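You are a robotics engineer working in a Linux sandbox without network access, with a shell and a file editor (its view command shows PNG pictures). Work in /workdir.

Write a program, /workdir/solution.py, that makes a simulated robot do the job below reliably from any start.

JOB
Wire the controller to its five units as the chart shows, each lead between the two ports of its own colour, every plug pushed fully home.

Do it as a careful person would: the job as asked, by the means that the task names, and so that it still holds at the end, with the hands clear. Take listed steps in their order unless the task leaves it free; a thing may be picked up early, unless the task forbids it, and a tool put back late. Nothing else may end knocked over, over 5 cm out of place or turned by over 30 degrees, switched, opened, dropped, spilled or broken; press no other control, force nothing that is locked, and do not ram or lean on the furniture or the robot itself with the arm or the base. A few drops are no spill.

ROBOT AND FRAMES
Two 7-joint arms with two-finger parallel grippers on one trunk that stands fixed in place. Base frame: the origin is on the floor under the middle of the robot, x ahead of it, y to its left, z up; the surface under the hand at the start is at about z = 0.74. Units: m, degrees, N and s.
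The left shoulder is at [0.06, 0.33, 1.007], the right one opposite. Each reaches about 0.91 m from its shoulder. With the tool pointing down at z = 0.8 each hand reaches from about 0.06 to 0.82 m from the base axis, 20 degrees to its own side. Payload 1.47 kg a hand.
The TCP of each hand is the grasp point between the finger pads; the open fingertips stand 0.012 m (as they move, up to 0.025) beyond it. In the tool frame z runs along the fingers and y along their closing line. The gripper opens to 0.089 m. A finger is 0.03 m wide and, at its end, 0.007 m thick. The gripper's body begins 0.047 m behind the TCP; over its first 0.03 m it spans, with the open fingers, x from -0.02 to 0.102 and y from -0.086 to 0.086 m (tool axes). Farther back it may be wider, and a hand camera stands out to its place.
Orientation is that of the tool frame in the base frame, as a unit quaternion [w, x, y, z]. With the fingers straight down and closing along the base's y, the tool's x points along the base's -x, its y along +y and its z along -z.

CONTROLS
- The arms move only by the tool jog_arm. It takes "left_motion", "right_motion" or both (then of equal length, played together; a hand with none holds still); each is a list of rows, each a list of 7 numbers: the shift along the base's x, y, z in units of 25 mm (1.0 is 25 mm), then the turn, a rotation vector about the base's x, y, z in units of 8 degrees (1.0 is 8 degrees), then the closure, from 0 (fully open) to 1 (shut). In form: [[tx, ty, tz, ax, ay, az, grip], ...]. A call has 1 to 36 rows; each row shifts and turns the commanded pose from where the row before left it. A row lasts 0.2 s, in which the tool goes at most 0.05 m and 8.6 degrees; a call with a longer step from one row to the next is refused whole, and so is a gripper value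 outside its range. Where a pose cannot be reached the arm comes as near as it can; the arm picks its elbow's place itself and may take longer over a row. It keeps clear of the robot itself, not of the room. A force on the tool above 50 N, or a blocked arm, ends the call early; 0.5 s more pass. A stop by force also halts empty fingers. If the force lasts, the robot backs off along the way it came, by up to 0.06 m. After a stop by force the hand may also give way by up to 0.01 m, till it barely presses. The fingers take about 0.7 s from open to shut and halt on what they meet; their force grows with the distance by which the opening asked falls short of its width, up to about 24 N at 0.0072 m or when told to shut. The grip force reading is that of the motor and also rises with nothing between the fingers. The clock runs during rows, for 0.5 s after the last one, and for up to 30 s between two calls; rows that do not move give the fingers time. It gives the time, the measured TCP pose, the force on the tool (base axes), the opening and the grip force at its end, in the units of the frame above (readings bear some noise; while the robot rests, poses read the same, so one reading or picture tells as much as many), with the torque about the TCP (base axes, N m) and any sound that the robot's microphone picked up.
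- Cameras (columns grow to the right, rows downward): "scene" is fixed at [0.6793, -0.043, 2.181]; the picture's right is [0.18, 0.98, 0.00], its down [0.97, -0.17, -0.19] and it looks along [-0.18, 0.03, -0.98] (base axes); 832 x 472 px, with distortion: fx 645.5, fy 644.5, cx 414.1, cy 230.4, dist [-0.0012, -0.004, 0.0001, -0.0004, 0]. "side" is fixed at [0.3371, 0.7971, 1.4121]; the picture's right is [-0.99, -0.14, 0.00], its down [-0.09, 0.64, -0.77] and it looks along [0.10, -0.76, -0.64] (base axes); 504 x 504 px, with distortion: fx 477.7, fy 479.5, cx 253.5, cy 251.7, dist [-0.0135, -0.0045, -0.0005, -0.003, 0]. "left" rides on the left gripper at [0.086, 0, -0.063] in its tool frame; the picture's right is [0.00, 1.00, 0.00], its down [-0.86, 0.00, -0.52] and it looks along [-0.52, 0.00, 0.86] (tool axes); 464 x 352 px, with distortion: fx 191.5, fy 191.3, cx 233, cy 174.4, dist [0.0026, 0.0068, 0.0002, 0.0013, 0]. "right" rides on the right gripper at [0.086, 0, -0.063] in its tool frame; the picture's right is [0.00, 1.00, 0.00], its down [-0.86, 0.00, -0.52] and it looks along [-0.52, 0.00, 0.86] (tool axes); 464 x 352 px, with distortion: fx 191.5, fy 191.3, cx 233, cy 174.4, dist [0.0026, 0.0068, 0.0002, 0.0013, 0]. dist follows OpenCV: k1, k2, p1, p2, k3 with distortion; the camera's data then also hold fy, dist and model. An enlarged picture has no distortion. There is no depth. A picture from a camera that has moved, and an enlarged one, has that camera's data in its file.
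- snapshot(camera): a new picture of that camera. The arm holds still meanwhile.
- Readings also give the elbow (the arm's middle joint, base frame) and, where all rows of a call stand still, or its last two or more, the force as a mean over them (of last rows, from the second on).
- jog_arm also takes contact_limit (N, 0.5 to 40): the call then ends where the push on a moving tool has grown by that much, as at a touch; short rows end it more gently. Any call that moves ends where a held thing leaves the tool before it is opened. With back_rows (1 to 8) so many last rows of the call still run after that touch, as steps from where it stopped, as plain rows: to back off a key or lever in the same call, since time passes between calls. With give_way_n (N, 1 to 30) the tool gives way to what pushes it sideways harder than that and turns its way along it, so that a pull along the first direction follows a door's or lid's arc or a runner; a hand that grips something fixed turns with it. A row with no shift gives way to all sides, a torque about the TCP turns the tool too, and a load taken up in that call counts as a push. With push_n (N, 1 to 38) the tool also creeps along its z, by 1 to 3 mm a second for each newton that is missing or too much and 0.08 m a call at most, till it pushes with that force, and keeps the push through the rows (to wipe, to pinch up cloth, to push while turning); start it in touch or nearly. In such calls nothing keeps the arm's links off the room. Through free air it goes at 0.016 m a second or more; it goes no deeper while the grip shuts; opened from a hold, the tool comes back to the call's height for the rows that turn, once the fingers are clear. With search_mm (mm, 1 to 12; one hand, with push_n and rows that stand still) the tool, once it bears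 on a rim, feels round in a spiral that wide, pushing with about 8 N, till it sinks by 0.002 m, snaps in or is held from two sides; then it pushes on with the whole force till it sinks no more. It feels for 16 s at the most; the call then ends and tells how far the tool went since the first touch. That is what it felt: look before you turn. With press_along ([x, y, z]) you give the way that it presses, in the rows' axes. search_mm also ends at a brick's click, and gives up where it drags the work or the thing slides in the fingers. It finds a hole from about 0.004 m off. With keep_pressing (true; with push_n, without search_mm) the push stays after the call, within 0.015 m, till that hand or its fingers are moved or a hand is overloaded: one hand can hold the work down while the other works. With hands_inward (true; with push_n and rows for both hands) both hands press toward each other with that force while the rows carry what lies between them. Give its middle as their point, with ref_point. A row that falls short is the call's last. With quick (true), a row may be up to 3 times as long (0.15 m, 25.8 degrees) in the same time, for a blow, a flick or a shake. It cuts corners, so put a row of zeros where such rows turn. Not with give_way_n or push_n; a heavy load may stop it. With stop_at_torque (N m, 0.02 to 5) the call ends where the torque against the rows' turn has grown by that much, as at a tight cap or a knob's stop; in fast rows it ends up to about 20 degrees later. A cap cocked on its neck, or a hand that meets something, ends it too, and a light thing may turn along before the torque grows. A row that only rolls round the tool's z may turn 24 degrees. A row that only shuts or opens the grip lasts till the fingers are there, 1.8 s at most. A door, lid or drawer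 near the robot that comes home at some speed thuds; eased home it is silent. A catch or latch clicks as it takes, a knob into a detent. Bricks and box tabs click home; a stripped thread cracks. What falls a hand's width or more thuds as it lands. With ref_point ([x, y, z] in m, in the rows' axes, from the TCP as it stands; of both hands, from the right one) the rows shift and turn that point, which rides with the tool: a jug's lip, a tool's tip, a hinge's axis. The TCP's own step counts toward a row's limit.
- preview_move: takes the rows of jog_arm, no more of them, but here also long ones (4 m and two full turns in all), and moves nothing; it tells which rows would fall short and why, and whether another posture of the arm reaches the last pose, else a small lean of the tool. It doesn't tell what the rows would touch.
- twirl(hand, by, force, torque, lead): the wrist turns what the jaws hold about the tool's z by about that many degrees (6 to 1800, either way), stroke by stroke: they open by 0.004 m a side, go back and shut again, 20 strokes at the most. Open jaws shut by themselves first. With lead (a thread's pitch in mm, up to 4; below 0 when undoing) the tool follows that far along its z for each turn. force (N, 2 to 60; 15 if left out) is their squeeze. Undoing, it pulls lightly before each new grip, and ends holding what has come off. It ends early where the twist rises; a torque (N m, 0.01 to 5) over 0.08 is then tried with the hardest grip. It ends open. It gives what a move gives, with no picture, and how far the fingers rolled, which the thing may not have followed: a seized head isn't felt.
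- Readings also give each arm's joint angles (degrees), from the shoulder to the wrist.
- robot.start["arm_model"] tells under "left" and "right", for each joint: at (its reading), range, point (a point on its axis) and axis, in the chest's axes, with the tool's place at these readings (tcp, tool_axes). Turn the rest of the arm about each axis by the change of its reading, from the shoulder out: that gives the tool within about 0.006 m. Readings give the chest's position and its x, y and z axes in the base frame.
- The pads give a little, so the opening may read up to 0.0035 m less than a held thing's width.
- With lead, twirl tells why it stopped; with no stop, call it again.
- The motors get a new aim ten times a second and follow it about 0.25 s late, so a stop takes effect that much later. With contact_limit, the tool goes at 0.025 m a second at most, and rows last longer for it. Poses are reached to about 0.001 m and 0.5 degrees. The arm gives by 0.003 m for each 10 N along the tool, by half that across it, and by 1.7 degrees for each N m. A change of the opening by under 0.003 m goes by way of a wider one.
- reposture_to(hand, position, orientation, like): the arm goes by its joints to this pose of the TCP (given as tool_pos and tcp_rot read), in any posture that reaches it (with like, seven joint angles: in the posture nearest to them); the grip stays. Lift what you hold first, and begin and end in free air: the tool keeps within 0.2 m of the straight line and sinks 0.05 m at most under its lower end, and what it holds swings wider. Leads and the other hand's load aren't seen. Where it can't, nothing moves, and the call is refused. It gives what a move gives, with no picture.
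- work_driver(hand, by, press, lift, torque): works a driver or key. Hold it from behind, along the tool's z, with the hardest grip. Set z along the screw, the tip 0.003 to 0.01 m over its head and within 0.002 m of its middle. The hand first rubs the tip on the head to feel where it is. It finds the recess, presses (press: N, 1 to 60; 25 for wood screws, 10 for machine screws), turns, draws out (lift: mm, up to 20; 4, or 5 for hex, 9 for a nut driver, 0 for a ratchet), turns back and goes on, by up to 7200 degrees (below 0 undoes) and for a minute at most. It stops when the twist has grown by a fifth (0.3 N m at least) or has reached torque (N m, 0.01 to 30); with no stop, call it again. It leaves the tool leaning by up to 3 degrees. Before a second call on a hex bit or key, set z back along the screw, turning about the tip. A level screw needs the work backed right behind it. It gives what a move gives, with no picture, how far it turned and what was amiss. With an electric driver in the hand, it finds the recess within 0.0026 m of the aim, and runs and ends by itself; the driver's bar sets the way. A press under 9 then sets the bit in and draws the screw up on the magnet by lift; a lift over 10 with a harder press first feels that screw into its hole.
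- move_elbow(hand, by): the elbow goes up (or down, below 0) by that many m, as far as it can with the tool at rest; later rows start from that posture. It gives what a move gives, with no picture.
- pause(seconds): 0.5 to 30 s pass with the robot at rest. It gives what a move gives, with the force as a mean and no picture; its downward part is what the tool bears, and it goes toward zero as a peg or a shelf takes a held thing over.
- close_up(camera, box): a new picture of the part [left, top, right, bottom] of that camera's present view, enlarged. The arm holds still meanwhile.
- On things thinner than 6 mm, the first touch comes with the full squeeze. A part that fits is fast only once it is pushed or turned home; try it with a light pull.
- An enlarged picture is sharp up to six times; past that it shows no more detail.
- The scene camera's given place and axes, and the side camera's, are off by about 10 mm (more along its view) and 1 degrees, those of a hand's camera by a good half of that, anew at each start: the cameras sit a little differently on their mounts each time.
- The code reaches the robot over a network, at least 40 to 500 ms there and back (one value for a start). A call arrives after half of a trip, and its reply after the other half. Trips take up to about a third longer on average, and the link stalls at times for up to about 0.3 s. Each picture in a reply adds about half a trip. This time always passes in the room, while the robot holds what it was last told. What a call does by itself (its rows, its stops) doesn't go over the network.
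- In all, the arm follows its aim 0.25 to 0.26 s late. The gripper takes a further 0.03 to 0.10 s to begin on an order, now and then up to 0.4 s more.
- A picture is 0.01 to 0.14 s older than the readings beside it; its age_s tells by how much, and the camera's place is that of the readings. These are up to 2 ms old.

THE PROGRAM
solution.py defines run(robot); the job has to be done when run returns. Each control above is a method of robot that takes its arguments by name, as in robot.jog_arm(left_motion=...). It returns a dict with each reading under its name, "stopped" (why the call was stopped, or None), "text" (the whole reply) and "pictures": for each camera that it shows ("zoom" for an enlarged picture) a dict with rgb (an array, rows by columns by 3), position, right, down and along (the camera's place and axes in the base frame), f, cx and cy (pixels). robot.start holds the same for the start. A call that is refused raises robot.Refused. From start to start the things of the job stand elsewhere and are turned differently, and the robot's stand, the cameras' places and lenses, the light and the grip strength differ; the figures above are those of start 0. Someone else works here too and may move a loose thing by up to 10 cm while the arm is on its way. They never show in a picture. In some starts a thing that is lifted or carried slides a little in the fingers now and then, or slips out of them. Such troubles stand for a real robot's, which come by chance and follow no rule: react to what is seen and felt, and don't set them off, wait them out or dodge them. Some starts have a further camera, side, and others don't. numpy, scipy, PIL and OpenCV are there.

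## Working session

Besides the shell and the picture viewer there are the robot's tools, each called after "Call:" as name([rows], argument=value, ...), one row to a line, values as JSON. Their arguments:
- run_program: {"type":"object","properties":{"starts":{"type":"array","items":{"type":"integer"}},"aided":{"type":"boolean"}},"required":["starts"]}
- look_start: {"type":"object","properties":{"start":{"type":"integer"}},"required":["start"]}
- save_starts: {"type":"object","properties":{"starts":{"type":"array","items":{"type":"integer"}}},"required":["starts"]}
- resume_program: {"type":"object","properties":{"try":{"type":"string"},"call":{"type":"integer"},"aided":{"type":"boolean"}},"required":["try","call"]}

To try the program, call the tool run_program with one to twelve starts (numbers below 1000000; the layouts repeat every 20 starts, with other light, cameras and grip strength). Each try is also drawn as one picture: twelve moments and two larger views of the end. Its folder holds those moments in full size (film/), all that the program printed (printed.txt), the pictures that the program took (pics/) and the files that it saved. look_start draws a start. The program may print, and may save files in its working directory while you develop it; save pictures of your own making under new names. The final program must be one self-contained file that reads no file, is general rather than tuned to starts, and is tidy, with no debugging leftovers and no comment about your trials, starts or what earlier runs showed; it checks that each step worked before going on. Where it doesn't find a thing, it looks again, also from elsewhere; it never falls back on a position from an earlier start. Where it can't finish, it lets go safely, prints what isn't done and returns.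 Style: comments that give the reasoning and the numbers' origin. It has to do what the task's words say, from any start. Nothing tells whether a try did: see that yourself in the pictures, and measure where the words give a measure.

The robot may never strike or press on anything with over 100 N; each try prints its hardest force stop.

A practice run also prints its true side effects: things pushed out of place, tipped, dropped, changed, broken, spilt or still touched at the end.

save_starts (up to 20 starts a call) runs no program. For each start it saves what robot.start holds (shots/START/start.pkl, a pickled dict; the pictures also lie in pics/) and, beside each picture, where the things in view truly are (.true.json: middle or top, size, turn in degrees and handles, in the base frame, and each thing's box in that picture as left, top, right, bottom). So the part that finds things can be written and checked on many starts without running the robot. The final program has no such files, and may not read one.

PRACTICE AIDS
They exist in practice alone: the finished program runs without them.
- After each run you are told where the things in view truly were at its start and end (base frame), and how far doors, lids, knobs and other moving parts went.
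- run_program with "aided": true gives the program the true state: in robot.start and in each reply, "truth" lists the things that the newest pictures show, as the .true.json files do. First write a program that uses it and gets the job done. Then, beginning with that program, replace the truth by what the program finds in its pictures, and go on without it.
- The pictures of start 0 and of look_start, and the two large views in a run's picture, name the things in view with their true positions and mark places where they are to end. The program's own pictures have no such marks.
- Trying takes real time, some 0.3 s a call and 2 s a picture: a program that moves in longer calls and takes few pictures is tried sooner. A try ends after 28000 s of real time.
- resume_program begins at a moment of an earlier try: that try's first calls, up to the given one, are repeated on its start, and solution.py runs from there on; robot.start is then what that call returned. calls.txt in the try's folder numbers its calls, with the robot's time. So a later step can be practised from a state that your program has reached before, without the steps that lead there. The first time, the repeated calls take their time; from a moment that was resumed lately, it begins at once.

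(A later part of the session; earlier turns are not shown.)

```bash
cd /workdir; cat src/p0_head.py src/p6_job.py
```

```text
"""Wires a controller to its five units, each lead between the two ports of its own colour.

1. Both hand cameras are calibrated on the controller's ports, and all ten ports are measured.
2. The leads are found from above, and it is seen which of them lies on which.
3. One plug is moved: it is looked at from close by, gripped, examined in the fingers, and
   then laid down nearer to its port or pushed into it. Steps 2 and 3 repeat, so a lead that
   has slipped or been moved is simply found where it now lies.
4. Every plug is looked at in its port, and pushed again if it stands out.

Lengths are in metres, angles in degrees, forces in newtons, all in the base frame.
A heading is an angle about the vertical; 0 points away from the robot.
"""
import functools
import heapq
import itertools
import math
from dataclasses import dataclass, field

import cv2
import numpy as np
from scipy import ndimage
from scipy.optimize import least_squares
from scipy.spatial import cKDTree
from scipy.spatial.transform import Rotation

TABLE = 0.740                    # height of the bench, as the task gives it
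UP = np.array([0.0, 0.0, 1.0])

# Every port is a hole in the middle of a coloured field on an upright face. The sizes and
# colours of ports and plugs are those of the parts themselves, measured with the hand cameras.
PORT_Z = TABLE + 0.042
FIELD_W, FIELD_H = 0.034, 0.0256
PORT_PITCH = 0.048               # between neighbouring ports of the controller


@dataclass(frozen=True)
class Kind:
    """What tells the parts of one colour from the others."""
    width: float                 # of the plug's body
    height: float
    tip: float                   # length of the metal part that enters the port
    chroma: tuple                # (log R/G, log B/G) of plug and cable, less the bench's
    contrast: tuple              # log RGB of the port's field, less the white round it


KINDS = {
    'red': Kind(0.016, 0.016, 0.030, (1.00, 0.05), (-0.21, -1.38, -1.60)),
    'blue': Kind(0.013, 0.013, 0.014, (-0.53, 0.73), (-1.35, -0.87, -0.28)),
    'yellow': Kind(0.016, 0.014, 0.013, (0.15, -1.04), (-0.02, -0.23, -1.75)),
    'green': Kind(0.013, 0.013, 0.0095, (-0.80, -0.36), (-1.28, -0.53, -1.12)),
    'grey': Kind(0.017, 0.012, 0.009, (-0.09, 0.19), (-0.42, -0.40, -0.38)),
}
BODY = 0.036                     # length of every plug's body
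BOOT = 0.010                     # the black cone between body and cable


class Trouble(Exception):
    """A step that did not work and that the step itself cannot mend."""


def ahead(heading):
    """Level unit vector along a heading."""
    return np.array([math.cos(math.radians(heading)), math.sin(math.radians(heading)), 0.0])


def leftward(heading):
    return ahead(heading + 90)


def heading_of(vector):
    return math.degrees(math.atan2(vector[1], vector[0]))


def wrap(angle):
    """The same angle between -180 and 180."""
    return (angle + 180) % 360 - 180


def at_height(point, z):
    return np.array([point[0], point[1], z])


def ramp(values, zero, one):
    """A soft threshold: 0 at one value, 1 at the other, and level beyond both."""
    return np.clip((values - zero) / (one - zero), 0, 1)


def patches(mask):
    """The connected parts of a mask, each as a mask of its own."""
    labels, count = ndimage.label(mask, np.ones((3,) * mask.ndim))
    return [labels == k + 1 for k in range(count)]


def resample(line, spacing=0.002):
    """Evenly spaced points along a line of points."""
    run = np.r_[0, np.cumsum(np.linalg.norm(np.diff(line, axis=0), axis=1))]
    stations = np.linspace(0, run[-1], round(run[-1] / spacing) + 2)
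    return np.stack([np.interp(stations, run, column) for column in line.T], -1)


def tool_axes(heading=0.0, pitch=0.0, roll=0.0):
    """Fingers down and closing across the heading; a positive pitch swings them forward."""
    turn = Rotation.from_euler('ZYX', [heading, -pitch, roll], degrees=True)
    return turn.as_matrix() @ np.diag([-1.0, 1.0, -1.0])


# ---------------------------------------------------------------------------- the job

FINGER_REACH = 0.0254            # shut on a plug, the fingertips stand this far below the TCP
GRIP_Z = TABLE + FINGER_REACH + 0.0047   # so the tips just pass over a cable beside the plug
# How far behind the body's middle it is gripped. With the first the fingers end 6 mm off the
# port's face; the others get them past a thing that lies beside the body's front or back.
GRIP_BACKS = 0.003, 0.012, -0.007
CARRY_Z = TABLE + 0.115          # takes a held plug 0.04 m over those already plugged in
LOOK_Z = TABLE + 0.13            # from here the camera sees a plug beneath the fingertips
SPARE = 0.012                    # how much wider than a plug the fingers open
MOVES_MOST = 80                  # five leads need 4 to 6 moves each; the rest is for setbacks
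UNHOOKINGS_MOST = 8              # a hook takes one move, and five leads have few of them
ROUNDS_MOST = 5                  # how often the work is taken up before it is given up
PUSH = 17                        # a plug snaps in at 13 N; at 22 N it slides in the fingers


@dataclass
class Hold:
    """A plug in a hand: its middle and its own axes, both in the tool frame."""
    colour: str
    centre: np.ndarray
    axes: np.ndarray
    on_side: bool = False        # a flat plug that the fingers hold by its top and bottom

    def tool_pose(self, plug):
        """Where the tool must be for the held plug to be at this place."""
        axes = plug.axes @ self.axes.T
        return plug.centre - axes @ self.centre, axes

    def lean(self):
        """By how much the plug's nose is raised, and its left side, if the hand is upright."""
        return np.degrees(np.arcsin(-self.axes[2, :2]))


class Job:
    """The two hands, what is known of the rig and the leads, and the steps of the work."""

    def __init__(self, robot):
        readings = dict(robot.start)
        self.hands = [Hand(robot, side, readings) for side in ('left', 'right')]
        self.rig = Rig()
        self.filled = set()      # ports that hold their plug
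        self.doubtful = set()    # those of them whose plug is not known to be fully home
        self.moves = self.unhookings = 0
        self.task = None         # (colour, goals of its plugs) of the lead that is under way
        self.planned = None      # the leads as they lay when that was chosen
        self.tries = []          # (hand, plug) of each move, and once more if it went wrong
        self.lookouts = []       # (hand, pose, colours) of the latest look over the bench

    def other(self, hand):
        return self.hands[hand is self.hands[0]]

    def park(self):
        for hand in sorted(self.hands, key=lambda hand: hand.position[2]):
            hand.park()

    def unwired(self):
        return [colour for colour in KINDS
                if len(self.filled.intersection(self.rig.pair(colour))) < 2]

    def unfinished(self):
        return [colour for colour in KINDS
                if colour in self.unwired() or self.doubtful.intersection(self.rig.pair(colour))]

    def withdraw(self):
        """Leaves both hands empty and clear of the work."""
        for hand in self.hands:
            self.let_go(hand)
        self.park()

    # ------------------------------------------------------------------------ looking

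    def lookout(self, hand, left, depth=0.17):
        """The pose from which the camera, 0.45 m up, sees the bench past the fingers."""
        axes, camera = tool_axes(self.rig.heading, -22), self.rig.point(left, depth, TABLE + 0.45)
        # The wrist is then 0.175 m ahead of the camera. More than 0.61 m out from the shoulder,
        # the elbow is nearly straight and may stay so.
        wrist = math.sqrt(0.61 ** 2 - (camera[1] - hand.shoulder[1]) ** 2)
        camera[0] = min(camera[0], hand.shoulder[0] + wrist - 0.175)
        return camera - axes @ hand.mount[0], axes

    def slant(self, colours, point):
        """How far to the side of a view's camera a point lies."""
        return abs(self.rig.left(point) - self.rig.left(colours.view.position))

    def nearest_view(self, point):
        return min((colours for _, _, colours in self.lookouts),
                   key=lambda colours: self.slant(colours, point))

    def look_over(self, shift, depth, least):
        """The leads whose two plugs show in three views from above."""
        rig = self.rig
        self.park()
        near, far = sorted(self.hands, key=lambda hand: -hand.sign * rig.origin[1])
        self.lookouts = []
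        for hand, aside in ((far, 0.3), (near, 0.3), (near, 0.0)):
            left = shift + hand.sign * aside
            pose = self.lookout(hand, left, depth)
            if hand.miss(*pose)[0] > 0.012:
                hand.move(*pose)     # a pose that falls a little short serves as well
            view = hand.look(rig.point(left, depth + np.array([-0.18, 0.28])), margin=2)
            self.lookouts.append((hand, (hand.position, hand.axes), read_colours(view, rig)))
        leads = {}
        for colour in KINDS:
            plugs = self.choose_plugs(colour, least)
            if len(plugs) == 2:
                colours = self.nearest_view((plugs[0].centre + plugs[1].centre) / 2)
                leads[colour] = trace_lead(colours, colour, plugs)
        return leads

    def choose_plugs(self, colour, least):
        """The two plugs of a colour: those in ports, then the best seen loose ones."""
        plugs = [seated(port) for port in self.rig.pair(colour) if port in self.filled]
        if len(plugs) == 2:
            return plugs
        found = []
        for _, _, colours in self.lookouts:
            # Seen at a slant, a plug in a port seems to lie on the bench further off.
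            view = colours.view
            ghosts = [view.meet(view.project(plug.centre), LEAD_Z) for plug in plugs]
            for score, plug in find_plugs(colours, colour, self.rig):
                real = all(np.linalg.norm(plug.centre - ghost) > 0.025 for ghost in ghosts)
                if real and score > least:
                    found.append((score - self.slant(colours, plug.centre), plug))
        for _, plug in sorted(found, key=lambda item: -item[0]):
            if all(np.linalg.norm(plug.centre - other.centre) > 0.015 for other in plugs):
                plugs.append(plug)
        return plugs[:2]

    def find_leads(self):
        """Looks again from elsewhere while a lead is missing, then also for half hidden plugs.
        A lead that stays hidden may well show once the others have been moved."""
        for shift, depth, least in ((0.0, 0.17, CLEAR_PLUG), (0.06, 0.10, CLEAR_PLUG),
                                    (-0.06, 0.21, FAINT_PLUG), (0.0, 0.14, FAINT_PLUG)):
            leads = self.look_over(shift, depth, least)
            if len(leads) == len(KINDS):
                break
        return leads

    def find_covers(self, leads):
        """Notes which lead lies on which, from an enlarged picture of each place where two meet."""
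        loose = [lead for lead in leads.values() if not lead.wired]
        pairs = {pair: [] for pair in itertools.combinations(loose, 2) if gap_between(*pair) < 0.02}
        for hand, pose, colours in self.lookouts[::-1]:
            # A cable in the air shifts from view to view, so both are traced in this one.
            traced = functools.cache(lambda lead: trace_lead(colours, lead.colour, lead.plugs))
            for pair, found in pairs.items():
                seen = [traced(lead) for lead in pair]
                for stretches in contacts(*seen):
                    points = seen[0].line[stretches[0]]
                    if self.nearest_view(points.mean(0)) is colours:
                        hand.travel(*pose)
                        enlarged = colours.enlarged(hand.look(points, margin=12))
                        found += [(k, point) for k, point in crossings(enlarged, seen, stretches)
                                  if is_new(point, found)]
        for pair, found in pairs.items():
            for k, point in binding(pair, found):
                pair[k].covers.append((pair[1 - k].colour, point))

    def examine(self, hand, hold, slack):
        """Sees how the plug sits in the fingers, where it may have slid or never lain flat.

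        It is expected within slack along its axis. A free fit is true to about 0.5 mm and
        half a degree, so it is believed only where it is clearly the better one."""
        centre, axes = hand.position + hand.axes @ hold.centre, hand.axes @ hold.axes
        box = [[along, 0, up] for along in (-0.034, 0.034) for up in (-0.012, 0.012)]
        view = hand.look(centre + np.array(box) @ axes.T)
        expected = fit_plug(view, hold.colour, centre, axes, [slack, 0.0005, 0.0002, 1, 0.4, 0.3])
        free = fit_plug(view, hold.colour, centre, axes, [0.005, 0.001, 0.004, 12, 12, 2])
        score, centre, axes = free if free[0] > 1.15 * expected[0] else expected
        if score < FITTING_PLUG:
            raise Trouble(f'the {hold.colour} plug does not sit between the fingers')
        hold.centre, hold.axes = (centre - hand.position) @ hand.axes, hand.axes.T @ axes

    def gap(self, hand, port):
        """The widest gap between a port and the body of its plug; None if it holds none."""
        home, kind = seated(port), KINDS[port.colour]
        for back, left in ((0.01, 0.0), (0.03, hand.sign * 0.03)):
            hand.travel(at_height(home.along(-back) + left * leftward(port.heading), LOOK_Z),
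                        tool_axes(port.heading))
            view = hand.look(home.along([BODY / 2, -BODY / 2 - BOOT - kind.tip]), margin=12)
            fits = [fit_plug(view, port.colour, home.along(-out), home.axes,
                             [0.003, 0.0005, 0.0003, 2, 2, 2])
                    for out in np.arange(0, kind.tip, 0.008)]
            score, centre, axes = max(fits, key=lambda fit: fit[0])
            if score > FITTING_PLUG:
                # A plug that is cocked in its port stands off at one corner.
                cocked = abs(ahead(port.heading) @ axes[:, 1:]) @ [kind.width / 2, kind.height / 2]
                return (home.centre - centre) @ ahead(port.heading) + cocked
        return None

    # ------------------------------------------------------------------------ handling

    def take(self, hand, colour, plug):
        """Looks at a loose plug from close by, since it may have been moved, and grips it."""
        self.other(hand).park()
        hand.closure = 0.3       # wide enough to see the plug between the fingers
        heading = hand.nearest_heading(plug.centre, plug.heading)
        hand.travel(at_height(plug.centre, LOOK_Z), tool_axes(heading))
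        around = np.array([-0.045, 0.045])
        colours = read_colours(hand.look(level_grid(plug.centre, around, around)), self.rig)
        score, plug = match_plug(colours, colour, plug.centre, 0.015)
        if score < FAINT_PLUG:
            raise Trouble(f'the {colour} plug is no longer where it was')
        return self.grip(hand, colour, plug)

    def grip(self, hand, colour, plug):
        """Grips a plug's body from above. Where the wrist cannot line up, the fingers turn it."""
        kind, heading = KINDS[colour], hand.nearest_heading(plug.centre, plug.heading)
        askew = math.radians(abs(wrap(heading - plug.heading)))
        hand.open_to(kind.width + SPARE + BODY * math.sin(askew))
        for back in GRIP_BACKS[:2] if plug.port else GRIP_BACKS:
            hold = Hold(colour, np.array([-back, 0, GRIP_Z - TABLE - kind.height / 2]), tool_axes())
            position, axes = hold.tool_pose(Plug(plug.centre, heading))
            if all(hand.move(position + height * UP, axes, step, contact_limit=6)
                   for height, step in ((0.022, GENTLE), (0.0, CREEP))):
                break
            hand.move(hand.position + 0.015 * UP, step=GENTLE)
        else:
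            raise Trouble(f'the hand could not get down to the {colour} plug')
        hand.settle(position, axes)
        hand.open_to(0.0)
        hand.latched = False
        if not hand.holds:
            raise Trouble(f'the fingers missed the {colour} plug')
        hold.centre[2] += hand.position[2] - position[2]
        hold.on_side = kind.width - hand.width > 0.0012   # the flat ones are 2 mm lower or more
        if not hold.on_side:
            self.examine(hand, hold, 0.002)
        return hold

    def carry(self, hand, position, axes):
        """Up, over and down to a tool pose."""
        hand.travel(at_height(hand.position, CARRY_Z), hand.axes, GENTLE)
        hand.travel(at_height(position, CARRY_Z), axes, GENTLE)
        hand.travel(position, axes, GENTLE)
        if not hand.holds:
            raise Trouble('a plug slipped out of the fingers')

    def release(self, hand):
        """Opens only a little, so that the fingers touch no neighbouring plug, and rises."""
        if hand.closure == 1:
            hand.open_to(max(hand.width, 0.013) + SPARE)
        hand.move(at_height(hand.position, max(LOOK_Z, hand.position[2])), step=GENTLE)

    def let_go(self, hand):
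        """Lowers whatever the hand still holds till it touches, so that nothing is dropped."""
        if hand.holds:
            hand.move(at_height(hand.position, GRIP_Z), step=CREEP, contact_limit=4)
        self.release(hand)

    def lay_down(self, hand, hold, target):
        """Sets a held plug on the bench. The next look over the bench shows how it lies."""
        kind = KINDS[hold.colour]
        axes = tool_axes(hand.nearest_heading(target.centre, target.heading))
        position = at_height(target.centre, TABLE + kind.height / 2) - axes @ hold.centre
        self.carry(hand, position + 0.012 * UP, axes)
        # A plug held on its side is let go 5 mm up, so that its cable can turn it back.
        height = 0.005 + (kind.width - kind.height) / 2 if hold.on_side else 0.001
        hand.move(position + height * UP, axes, CREEP, contact_limit=4)
        self.release(hand)

    def push(self, hand, hold, port):
        """Pushes a held plug along its port's axis and tells whether it went home."""
        way, home = ahead(port.heading), hold.tool_pose(seated(port))[0]
        # The first push may end on the catch's resistance; the second one meets the bottom.
        for _ in range(2):
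            # The arm gives by some 9 mm before it pushes hard enough.
            beyond = hand.position + ((home - hand.position) @ way + 0.012) * way
            hand.jog(hand.rows_to(beyond, hand.axes, 0.002), contact_limit=PUSH)
            if not hand.holds:
                raise Trouble(f'the {hold.colour} plug slipped out of the fingers')
            if (home - hand.position) @ way > KINDS[hold.colour].tip - 0.002:
                return False     # it has met the rim
        return hand.latched or (home - hand.position) @ way < 0.001

    def plug_in(self, hand, hold, port):
        """Lines a held plug up 5 mm before its port and pushes it in. If it meets the rim, it
        is drawn back and examined again, and the next push begins by feeling for the hole."""
        kind, way, home = KINDS[hold.colour], ahead(port.heading), seated(port)
        if hold.on_side:
            raise Trouble(f'the {hold.colour} plug lay on its side')
        before = Plug(home.along(-kind.tip - 0.012), port.heading)
        self.carry(hand, *hold.tool_pose(before))
        for attempt in range(3):
            self.examine(hand, hold, 0.0003)
            # The hand leans so that the plug is level. Beyond these bounds it would touch the box.
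            pitch, roll = hold.lean()
            if not (-16 < pitch < 8 and abs(roll) < 28 and hold.centre[0] < 0.0005):
                raise Trouble(f'the {hold.colour} plug sits too badly in the fingers')
            position, axes = hold.tool_pose(before)
            hand.move(position + 0.007 * way, axes, CREEP)
            hand.settle(position + 0.007 * way, axes)
            if attempt:
                hand.move(position + 0.016 * way, axes, 0.001, contact_limit=3)
                hand.jog(hand.rest(10), push_n=14, search_mm=4, press_along=way.tolist())
            if self.push(hand, hold, port):
                self.release(hand)
                return
            # Straight back first, in case the tip is in the hole.
            hand.move(hand.position + ((position - hand.position) @ way) * way, step=CREEP)
        raise Trouble(f'the {hold.colour} plug does not go into its port')

    def secure(self, hand, port):
        """Notes whether a port holds its plug, and pushes one home that stands out."""
        self.other(hand).park()
        # The fit is true to about 0.3 mm. What shows after a firm push is mostly that error.
        for tolerance in (0.0007, 0.001, 0.001):
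            gap = self.gap(hand, port)
            if gap is None:
                self.filled.discard(port)
                return
            self.filled.add(port)
            if gap < tolerance:
                self.doubtful.discard(port)
                return
            self.doubtful.add(port)
            try:
                plug = Plug(seated(port).along(-gap), port.heading, port)
                self.push(hand, self.grip(hand, port.colour, plug), port)
            except Trouble as trouble:
                print(f'Setback: {trouble}.')
            self.release(hand)

    def move_plug(self, hand, colour, plug, target):
        """One step of the plan. Whatever goes wrong, the hand ends empty."""
        hold = None
        self.tries.append((hand, plug))
        try:
            hold = self.take(hand, colour, plug)
            if target.port:
                self.plug_in(hand, hold, target.port)
            else:
                self.lay_down(hand, hold, target)
        except Trouble as trouble:
            print(f'Setback: {trouble}.')
            self.task = None
            self.tries.append((hand, plug))
            if hold and hand.holds:
                self.lay_down(hand, hold, plug)
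            else:
                self.let_go(hand)
        if hold and target.port:
            self.secure(hand, target.port)

    # ------------------------------------------------------------------------ the whole

    def reluctance(self, hand, plug):
        """Dislike of a grip that the wrist cannot line up, that has failed before, or that
        keeps coming round."""
        askew = abs(wrap(hand.nearest_heading(plug.centre, plug.heading) - plug.heading))
        tries = sum(np.linalg.norm(plug.centre - old.centre) < 0.02
                    for which, old in self.tries if which is hand)
        # Beyond 35 degrees, closing fingers would sooner push a plug away than turn it.
        return askew / 20 + 10 * (askew > 35) + 2 * max(tries - 1, 0)

    def next_move(self, leads):
        """Keeps to the lead that is under way, and plans anew once it has arrived."""
        rig, hands = self.rig, self.hands
        if self.task and not outdated(self.task, self.planned, leads):
            if move := plan_step(rig, hands, leads, *self.task, self.reluctance):
                return move
        self.find_covers(leads)
        self.task, self.planned = None, leads
        # Once half of all moves are spent, clearing the way is evidently not helping.
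        impatience = max(0, self.moves - MOVES_MOST / 2) / 2
        for colour, goals in Ordering(rig, leads, impatience).steps():
            if leads[colour].covers and self.unhookings < UNHOOKINGS_MOST:
                if move := plan_unhooking(rig, hands, leads, self.reluctance):
                    self.unhookings += 1
                    return move
            if move := plan_step(rig, hands, leads, colour, goals, self.reluctance):
                self.task = colour, goals
                return move
        raise Trouble('no lead that is left can be seen and reached')

    def survey(self):
        """Measures the rig from scratch, and keeps the result only if it is complete."""
        self.park()
        for hand in self.hands:
            hand.mount_error = np.zeros(6)
        rig = Rig()
        rig.survey(self.hands)
        self.rig = rig
        for hand in self.hands:
            hand.home = self.lookout(hand, hand.sign * 0.3)

    def wire(self):
        """Moves one plug after each look over the bench, till every port is filled."""
        if not self.rig.ports:
            self.survey()
        while self.unwired() and self.moves < MOVES_MOST:
            self.moves += 1
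            self.move_plug(*self.next_move(self.find_leads()))

    def check(self):
        """Work on later leads may have tugged at earlier ones, so all ports are looked at again."""
        self.doubtful = set(self.rig.ports)
        for port in sorted(self.rig.ports, key=lambda port: port.centre[1]):
            self.secure(self.hands[int(port.centre[1] < 0)], port)


def run(robot):
    job = Job(robot)
    for _ in range(ROUNDS_MOST):
        for stage in (job.wire, job.check):
            try:
                stage()
            except Exception as trouble:   # whatever it was, what follows looks at things anew
                print(f'Setback: {trouble}.')
            job.withdraw()
        if not job.unfinished():
            print('All five leads are plugged in.')
            return
    print(f'Not done. These leads are not fully plugged in: {", ".join(job.unfinished())}.')
```

```bash
cd /workdir; cat src/p1_view.py src/p2_hand.py src/p3_ports.py
```

```text
# ---------------------------------------------------------------------------- pictures

def camera_pose(picture):
    axes = np.array([picture['right'], picture['down'], picture['along']], float).T
    return np.array(picture['position'], float), axes


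class View:
    """A picture from a hand camera, with the true place of that camera."""

    def __init__(self, picture, side, mount_error):
        self.side = side
        self.f = picture['f']
        self.centre = np.array([picture['cx'], picture['cy']], float)
        # In logarithms the light's strength and tint become offsets that subtract out.
        self.log = np.log(picture['rgb'].astype(np.float32) + 4)
        self.size = np.array(self.log.shape[1::-1])
        self.given = camera_pose(picture)
        self.correct(mount_error)

    def correct(self, mount_error):
        """Applies the shift and the turn (camera axes) by which the camera sits off its mount."""
        position, axes = self.given
        self.position = position + axes @ mount_error[:3]
        self.axes = axes @ Rotation.from_rotvec(mount_error[3:]).as_matrix()

    def project(self, points):
        """The pixels (column, row) at which points show."""
        local = (np.asarray(points) - self.position) @ self.axes
        return local[..., :2] / np.maximum(local[..., 2:], 1e-3) * self.f + self.centre

    def meet(self, pixels, z):
        """Where the rays through these pixels reach a height."""
        slope = (np.asarray(pixels, float) - self.centre) / self.f
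        rays = np.concatenate([slope, np.ones_like(slope[..., :1])], -1) @ self.axes.T
        return self.position + rays * (z - self.position[2]) / np.minimum(rays[..., 2:], -1e-3)

    def lattice(self):
        """Pixels spread evenly over the picture."""
        return np.array(list(itertools.product(*[np.linspace(2, n - 3, 40) for n in self.size])))

    def sample(self, image, points):
        """Values of an image of this view's size where points show."""
        return sample(image, self.project(points))


def sample(image, pixels):
    """Values of an image at (column, row) pairs; nan outside it."""
    where = [pixels[..., 1], pixels[..., 0]]
    if image.ndim == 2:
        return ndimage.map_coordinates(image, where, order=1, cval=np.nan)
    return np.stack([sample(image[..., k], pixels) for k in range(image.shape[2])], -1)


# ---------------------------------------------------------------------------- the hands

OPENING = 0.089                  # of the gripper, at closure 0
ROW_SHIFT, ROW_TURN = 0.025, 8   # the units of a row
# Metres per row of 0.2 s: with an empty hand, with a plug that trails its cable, near a touch.
FAST, GENTLE, CREEP = 0.04, 0.018, 0.004
# Joint angles with the elbow up and out. The arm model shows that from here the first joint
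# can follow the hand across the middle, which it cannot with the second joint below zero.
POSTURE = [-70, 32, 90, 90, -22, 112, -155]


class Hand:
    """One arm with its gripper and its camera. Both hands share one dict of readings."""

    def __init__(self, robot, side, readings):
        self.robot, self.side, self.readings = robot, side, readings
        self.sign = 1 if side == 'left' else -1
        self.closure = 0.0
        self.latched = False     # a plug snaps as it goes home and pops as it comes out
        self.mount_error = np.zeros(6)
        self.lens = robot.start['pictures'][side]
        position, axes = camera_pose(self.lens)
        self.mount = self.axes.T @ (position - self.position), self.axes.T @ axes   # tool frame
        self.shoulder = np.array([0.06, self.sign * 0.33, 1.007])   # as the task gives it
        self.home = np.array([0.38, self.sign * 0.48, 1.06]), tool_axes()

    def read(self, name):
        return np.array(self.readings[f'{self.side}_{name}'], float)

    @property
    def position(self):
        return self.read('tool_pos')

    @property
    def axes(self):
        return Rotation.from_quat(np.roll(self.read('tcp_rot'), -1)).as_matrix()

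    @property
    def width(self):
        return float(self.read('width'))

    @property
    def holds(self):
        """Shut on a plug, of which the thinnest is 12 mm; a cable reads 1.5 mm."""
        return self.closure == 1 and self.width > 0.009

    def call(self, control, **arguments):
        reply = getattr(self.robot, control)(**arguments)
        self.readings.update(reply)
        heard = str(reply.get('heard'))
        self.latched = 'snap' in heard or self.latched and 'pop' not in heard
        return reply

    def attempt(self, control, **arguments):
        """For a change of posture, which helps where it is possible and harms nothing if not."""
        try:
            self.call(control, hand=self.side, **arguments)
        except self.robot.Refused:
            pass

    def jog(self, rows, **options):
        return self.call('jog_arm', **{f'{self.side}_motion': rows}, **options)

    def rows_to(self, position, axes, step):
        """Equal rows from the measured pose to another one. A row may turn by 8.6 degrees."""
        shift = position - self.position
        turn = Rotation.from_matrix(axes @ self.axes.T).as_rotvec(degrees=True)
        count = math.ceil(max(np.linalg.norm(shift) / step, np.linalg.norm(turn) / 7.5, 1))
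        row = [*(shift / ROW_SHIFT / count), *(turn / ROW_TURN / count), self.closure]
        return [[float(value) for value in row]] * count

    def rest(self, count=1):
        return [[0.0] * 6 + [float(self.closure)]] * count

    def miss(self, position, axes):
        """Distance and angle between the measured pose and another one."""
        turn = Rotation.from_matrix(axes @ self.axes.T).magnitude()
        return np.linalg.norm(position - self.position), math.degrees(turn)

    def move(self, position, axes=None, step=FAST, **options):
        """Goes straight to a pose and tells whether it got there."""
        axes = self.axes if axes is None else axes
        rows = self.rows_to(position, axes, step) + self.rest()
        while len(rows) > 36:    # the most that one call takes
            if self.jog(rows[:34], **options)['stopped']:
                return False
            left = self.rows_to(position, axes, step) + self.rest()
            if len(left) >= len(rows):
                return False
            rows = left
        stopped = self.jog(rows, **options)['stopped']
        distance, angle = self.miss(position, axes)
        # A fast move lands up to 8 mm off; any more means that the arm has fallen short.
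        return not stopped and distance < 0.012 and angle < 3

    def travel(self, position, axes, step=FAST):
        """A move through free air. An elbow that has drifted shortens the reach, so where the
        hand falls short the elbow is raised, and then the whole arm takes its posture anew."""
        distance, angle = self.miss(position, axes)
        if distance < 0.012 and angle < 3:
            return
        for attempt in range(3):
            if attempt == 2 and not self.holds:
                self.park()
            elif attempt:
                self.attempt('move_elbow', by=0.2)
            if self.move(position, axes, step):
                return
            if self.readings['stopped']:
                raise Trouble(f'the {self.side} hand was stopped: {self.readings["stopped"]}')
        raise Trouble(f'the {self.side} hand cannot get to {position.round(2)}')

    def settle(self, position, axes):
        """Small moves land much closer than large ones, so a few take out what is left."""
        for _ in range(3):
            distance, angle = self.miss(position, axes)
            if distance < 0.0008 and angle < 0.6:
                break
            self.move(position, axes, CREEP)

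    def park(self):
        """Up and out to its own side, clear of the work and of the other arm."""
        if self.position[2] < TABLE + 0.10:
            self.move(at_height(self.position, TABLE + 0.13))   # first clear of the leads
        self.closure = 0.0       # open, the fingers hide least of the view
        if self.miss(*self.home)[0] > 0.012:
            self.move(*self.home)
        if not 15 < self.read('joint angles')[1] < 60 or self.miss(*self.home)[0] > 0.012:
            orientation = np.roll(Rotation.from_matrix(self.home[1]).as_quat(), 1)
            self.attempt('reposture_to', position=self.home[0].tolist(),
                         orientation=orientation.tolist(), like=POSTURE)

    def reaches(self, point):
        """With the fingers down, the arm model gives 0.70 m from the shoulder at the most."""
        return np.linalg.norm((point - self.shoulder)[:2]) < 0.685 and self.sign * point[1] > -0.12

    def nearest_heading(self, point, heading):
        """The nearest heading that the hand can take at a point. By the arm model its last
        joint ends 40 degrees inward of the line from the shoulder; 7 of them are kept spare."""
        outward = heading_of(point - self.shoulder)
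        turn = wrap(self.sign * (heading - outward) - 55) + 55
        return outward + self.sign * float(np.clip(turn, -33, 140))

    def open_to(self, width):
        """Rows that only move the fingers last till these have got there."""
        self.closure = 1 - width / OPENING
        self.jog(self.rest(2))

    def face(self, target, distance, heading, elevation, pitch, roll=0.0):
        """Takes the camera to a given distance from a target, which it sees from above."""
        axes = tool_axes(heading, pitch, roll)
        rise = math.radians(elevation)
        camera = target + distance * (UP * math.sin(rise) - ahead(heading) * math.cos(rise))
        return self.move(camera - axes @ self.mount[0], axes)

    def look(self, points, margin=6):
        """An enlarged picture of the part of the view that holds these points."""
        camera = self.position + self.axes @ self.mount[0]
        local = (np.reshape(points, (-1, 3)) - camera) @ (self.axes @ self.mount[1])
        pixels = local[:, :2] / np.maximum(local[:, 2:], 1e-3) * self.lens['f']
        pixels += [self.lens['cx'], self.lens['cy']]
        frame = np.array(self.lens['rgb'].shape[1::-1])
        low, high = pixels.min(0) - margin, pixels.max(0) + margin
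        # The box keeps the picture's shape; beyond six times there is no more detail.
        size = frame * np.clip(((high - low) / frame).max(), 1 / 6, 1)
        corner = np.clip((low + high - size) / 2, 0, frame - size)
        box = [int(value) for value in (*corner, *(corner + size))]
        picture = self.robot.close_up(camera=self.side, box=box)['pictures']['zoom']
        return View(picture, self.side, self.mount_error)


# ---------------------------------------------------------------------------- the ports

@dataclass(eq=False)
class Port:
    colour: str
    centre: np.ndarray
    heading: float               # the way a plug goes in
    sightings: list = field(default_factory=list)   # (view, its four corners in that view)

    def spot(self, across, up=0.0):
        """Points on the port's face."""
        across, up = np.asarray(across, float), np.asarray(up, float)
        return self.centre + across[..., None] * leftward(self.heading) + up[..., None] * UP

    def corners(self):
        return self.spot(np.array([-1, 1, 1, -1]) * FIELD_W / 2,
                         np.array([-1, -1, 1, 1]) * FIELD_H / 2)


def find_fields(view, colour, centres, heading):
    """Ports of one colour among a grid of possible centres, as (score, port), best first.

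    A port shows its colour 3 mm inside each edge of its field and white 3 mm outside.
    The score is the worst of eight such comparisons; 1 is the contrast expected."""
    expected = np.array(KINDS[colour].contrast, np.float32)
    origin = Port(colour, np.zeros(3), heading)
    score = np.full(centres.shape[:2], np.inf)
    for a, b, along in itertools.product((-1, 1), (-1, 1), (False, True)):
        edge = (a * FIELD_W / 2, b * 0.007) if along else (a * 0.011, b * FIELD_H / 2)
        step = origin.spot(a * 0.003 * along, b * 0.003 * (not along))
        middle = centres + origin.spot(*edge)
        change = view.sample(view.log, middle - step) - view.sample(view.log, middle + step)
        amount = change @ expected / (expected @ expected)
        astray = np.linalg.norm(change - amount[..., None] * expected, axis=-1)
        match = np.minimum(amount, 2.4 - amount) - 1.5 * astray / np.linalg.norm(expected)
        score = np.minimum(score, np.nan_to_num(match, nan=-1))
    # The score stays level for 3 mm to either side, so the middle of each patch is taken.
    found = [(score[patch].max(), Port(colour, centres[patch].mean(0), heading))
             for patch in patches(score > 0.35)]
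    return sorted(found, key=lambda item: -item[0])


def port_grid(origin, heading, depths, acrosses):
    """Places for a port's centre, so far beyond a point and so far to its left."""
    return (at_height(origin, PORT_Z) + depths[:, None, None] * ahead(heading)
            + acrosses[None, :, None] * leftward(heading))


def find_controller(view):
    """The controller's ports: fields of different colours side by side, left one first.

    Grey is too faint to be sought over the whole bench, so it is left out here. The search
    covers all that the hands can reach ahead of the camera."""
    grid = port_grid(view.position, 0, np.arange(0.15, 0.45, 0.002), np.arange(-0.35, 0.35, 0.002))
    ports = [port for colour in KINDS if colour != 'grey'
             for _, port in find_fields(view, colour, grid, 0)[:3]]
    for row in itertools.combinations(sorted(ports, key=lambda port: -port.centre[1]), 4):
        steps = -np.diff([port.centre for port in row], axis=0)
        if (len({port.colour for port in row}) == 4 and np.all(abs(steps[:, 0]) < 0.015)
                and np.all(abs(steps[:, 1] - PORT_PITCH) < 0.008)):
            for port in row:
                port.heading = heading_of(steps.sum(0)) - 90
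            return list(row)
    return None


def fit_edges(view, colour, corners, reach):
    """Moves the four sides of a field's outline onto the edges within reach (pixels)."""
    expected = np.array(KINDS[colour].contrast, np.float32)
    offsets = np.arange(-reach - 1.5, reach + 1.6, 0.25)
    lines = []
    for start, end in zip(corners, np.roll(corners, -1, 0)):
        normal = np.array([end[1] - start[1], start[0] - end[0]]) / np.linalg.norm(end - start)
        normal *= np.sign(normal @ (start - corners.mean(0)))
        stations = start + np.linspace(0.15, 0.85, 15)[:, None] * (end - start)
        profiles = sample(view.log, stations[:, None] + offsets[:, None] * normal)
        if np.isnan(profiles).any():
            return None
        # Going outward the picture turns white; the edge is where it does so fastest.
        rise = ndimage.gaussian_filter1d(np.exp(profiles) @ -expected, 4, order=1, mode='nearest')
        weight = np.maximum(rise - 0.5 * rise.max(1, keepdims=True), 0) + 1e-9
        points = stations + (weight @ offsets / weight.sum(1))[:, None] * normal
        vx, vy, x, y = cv2.fitLine(points.astype(np.float32), cv2.DIST_L1, 0, 0.01, 0.01).ravel()
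        lines.append(np.array([vy, -vx, vx * y - vy * x], float))
        if np.median(abs(points @ lines[-1][:2] + lines[-1][2])) > 0.5:
            return None          # a true edge is straight to half a pixel
    meets = np.array([np.cross(lines[k - 1], lines[k]) for k in range(4)])
    return meets[:, :2] / meets[:, 2:]


def sight(view, port):
    """Finds a roughly known port in a view and notes the corners of its field."""
    near = np.arange(-0.022, 0.0221, 0.001)   # just short of halfway to the next port
    found = find_fields(view, port.colour, port_grid(port.centre, port.heading, near, near),
                        port.heading)
    if not found:
        return False
    corners = view.project(found[0][1].corners())
    pixels_per_mm = np.linalg.norm(corners[1] - corners[2]) / FIELD_H / 1000
    for reach in (3 * pixels_per_mm, 2.5):
        corners = fit_edges(view, port.colour, corners, reach)
        if corners is None:
            return False
    port.sightings.append((view, corners))
    return True


def adjust(ports, hands):
    """Fits the ports' places, and the mounts of these hands' cameras, to all sightings.

    The arms' readings are true to 0.1 mm, so views from differently turned hands agree
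    only with the right mounts. Returns the typical error that is left, in pixels."""
    ports = [port for port in ports if port.sightings]
    views = {view for port in ports for view, _ in port.sightings}

    def errors(values):
        mounts, places = np.split(values, [6 * len(hands)])
        for hand, mount in zip(hands, mounts.reshape(-1, 6)):
            hand.mount_error = mount.copy()
            for view in views:
                if view.side == hand.side:
                    view.correct(mount)
        misses = [mounts * 10]   # a weak pull toward the given mounts
        for port, (x, y, heading) in zip(ports, places.reshape(-1, 3)):
            port.centre, port.heading = np.array([x, y, PORT_Z]), math.degrees(heading)
            misses += [(view.project(port.corners()) - seen).ravel()
                       for view, seen in port.sightings]
        return np.concatenate(misses)

    guess = [hand.mount_error for hand in hands]
    guess += [[*port.centre[:2], math.radians(port.heading)] for port in ports]
    values = np.concatenate(guess)
    for loss in ('linear', 'soft_l1'):
        values = least_squares(errors, values, loss=loss, f_scale=0.4, x_scale=1e-3).x
    return float(np.median(abs(errors(values))))


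# Views of the controller that calibrate a camera, each as the camera's distance, heading
# and elevation and the tool's pitch and roll. The turns are large because a shift of the
# camera on its mount shows only when the hand turns. Headings are those of the left hand,
# whose wrist turns far to the left and little to the right; the right one mirrors them.
CALIBRATION_VIEWS = [(0.24, 0, 55, 2, 0), (0.25, -22, 45, 15, 12), (0.27, 0, 33, 28, 0),
                     (0.21, 0, 48, 34, -12), (0.24, 38, 45, 15, 0), (0.24, 15, 52, 6, -18)]


class Rig:
    """The row of boxes: where it stands and where its ten ports are."""

    def __init__(self):
        self.origin, self.heading = None, 0.0    # middle of the controller's face
        self.ports = []

    def point(self, left, depth, z=TABLE):
        """The place so far to the left of the controller's middle and so far in front of it."""
        left, depth = np.asarray(left, float)[..., None], np.asarray(depth, float)[..., None]
        level = left * leftward(self.heading) - depth * ahead(self.heading)
        return at_height(self.origin, z) + level

    def left(self, points):
        return (points - self.origin) @ leftward(self.heading)

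    def depth(self, points):
        return (self.origin - points) @ ahead(self.heading)

    def pair(self, colour):
        """The ports of one colour, left one first."""
        return sorted((port for port in self.ports if port.colour == colour),
                      key=lambda port: -self.left(port.centre))

    def controller_ports(self):
        return [port for port in self.ports if abs(self.left(port.centre)) < 2.6 * PORT_PITCH]

    def align(self, row):
        """The controller's ports lie on one face, and their line gives its heading best."""
        centres = np.array([port.centre for port in row])
        slope = np.polyfit(centres[:, 1], centres[:, 0], 1)[0]
        self.origin, self.heading = centres.mean(0), -math.degrees(math.atan(slope))
        for port in row:
            port.heading = self.heading

    def locate(self, hand):
        """Looks for the controller straight ahead, then to either side, nearer and farther."""
        for y, pitch in ((0.0, 20), (0.12, 20), (-0.12, 20), (0.0, 12), (0.0, 28)):
            hand.move(np.array([0.42, y, 0.98]), tool_axes(0, pitch))
            strip = [[x, y + side, PORT_Z] for x in (0.58, 0.70) for side in (-0.24, 0.24)]
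            self.ports = find_controller(hand.look(strip)) or []
            if self.ports:
                return self.align(self.ports)
        raise Trouble('the controller was not found')

    def calibrate(self, hand):
        """Finds how a camera sits on its mount. It comes 6 mm and 0.6 degrees off, while a
        plug must meet its hole within 2 mm. An error of 0.4 pixels is about 0.1 mm here."""
        row = self.controller_ports()
        for further in (0.0, 0.03, -0.02):
            for distance, heading, elevation, pitch, roll in CALIBRATION_VIEWS:
                hand.face(self.origin, distance + further, self.heading + hand.sign * heading,
                          elevation, pitch, hand.sign * roll)
                view = hand.look([port.corners() for port in row], margin=12)
                for port in row:
                    sight(view, port)
            views = {view for port in row for view, _ in port.sightings if view.side == hand.side}
            if len(views) >= 5 and adjust(row, [hand]) < 0.4:
                return self.align(row)
        raise Trouble(f'the {hand.side} camera could not be calibrated')

    def discover(self, hand, elevation):
        """Looks along the faces on this hand's side and adds the ports that are new."""
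        for left in hand.sign * np.array([0.14, 0.34]):
            hand.face(self.point(left, 0, PORT_Z), 0.27, self.heading, elevation, 60 - elevation)
            view = hand.look(self.point(left + np.array([-0.15, 0.15]), 0, PORT_Z))
            grid = port_grid(self.point(left, 0), self.heading,
                             np.arange(-0.03, 0.03, 0.001), np.arange(-0.16, 0.16, 0.001))
            found = [item for colour in KINDS
                     for item in find_fields(view, colour, grid, self.heading)]
            for _, port in sorted(found, key=lambda item: -item[0]):
                new = all(np.linalg.norm(port.centre - known.centre) > 0.03 for known in self.ports)
                if new and len(self.pair(port.colour)) < 2 and sight(view, port):
                    self.ports.append(port)

    def inspect(self, hand, port):
        """Measures a port from close by, with the hand turned as it will be for plugging in."""
        for distance, elevation in ((0.20, 50), (0.22, 44), (0.24, 55)):
            hand.face(port.centre, distance, self.heading, elevation, 0)
            if sight(hand.look(port.corners(), margin=10), port):
                return
        self.ports.remove(port)  # it is looked for anew in the next round

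    def survey(self, hands):
        """Measures all ten ports. While one is missing, it looks again from another height."""
        for elevation in (42, 34, 50):
            for hand in hands:
                if self.origin is None:
                    self.locate(hand)
                if not hand.mount_error.any():
                    self.calibrate(hand)
                self.discover(hand, elevation)
                for port in sorted(self.ports, key=lambda port: -hand.sign * port.centre[1]):
                    if len(port.sightings) == 1:
                        self.inspect(hand, port)
                hand.park()
            if len(self.ports) == 2 * len(KINDS):
                break
        else:
            raise Trouble(f'only {len(self.ports)} ports were found')
        adjust(self.ports, hands)
        self.align(self.controller_ports())
```

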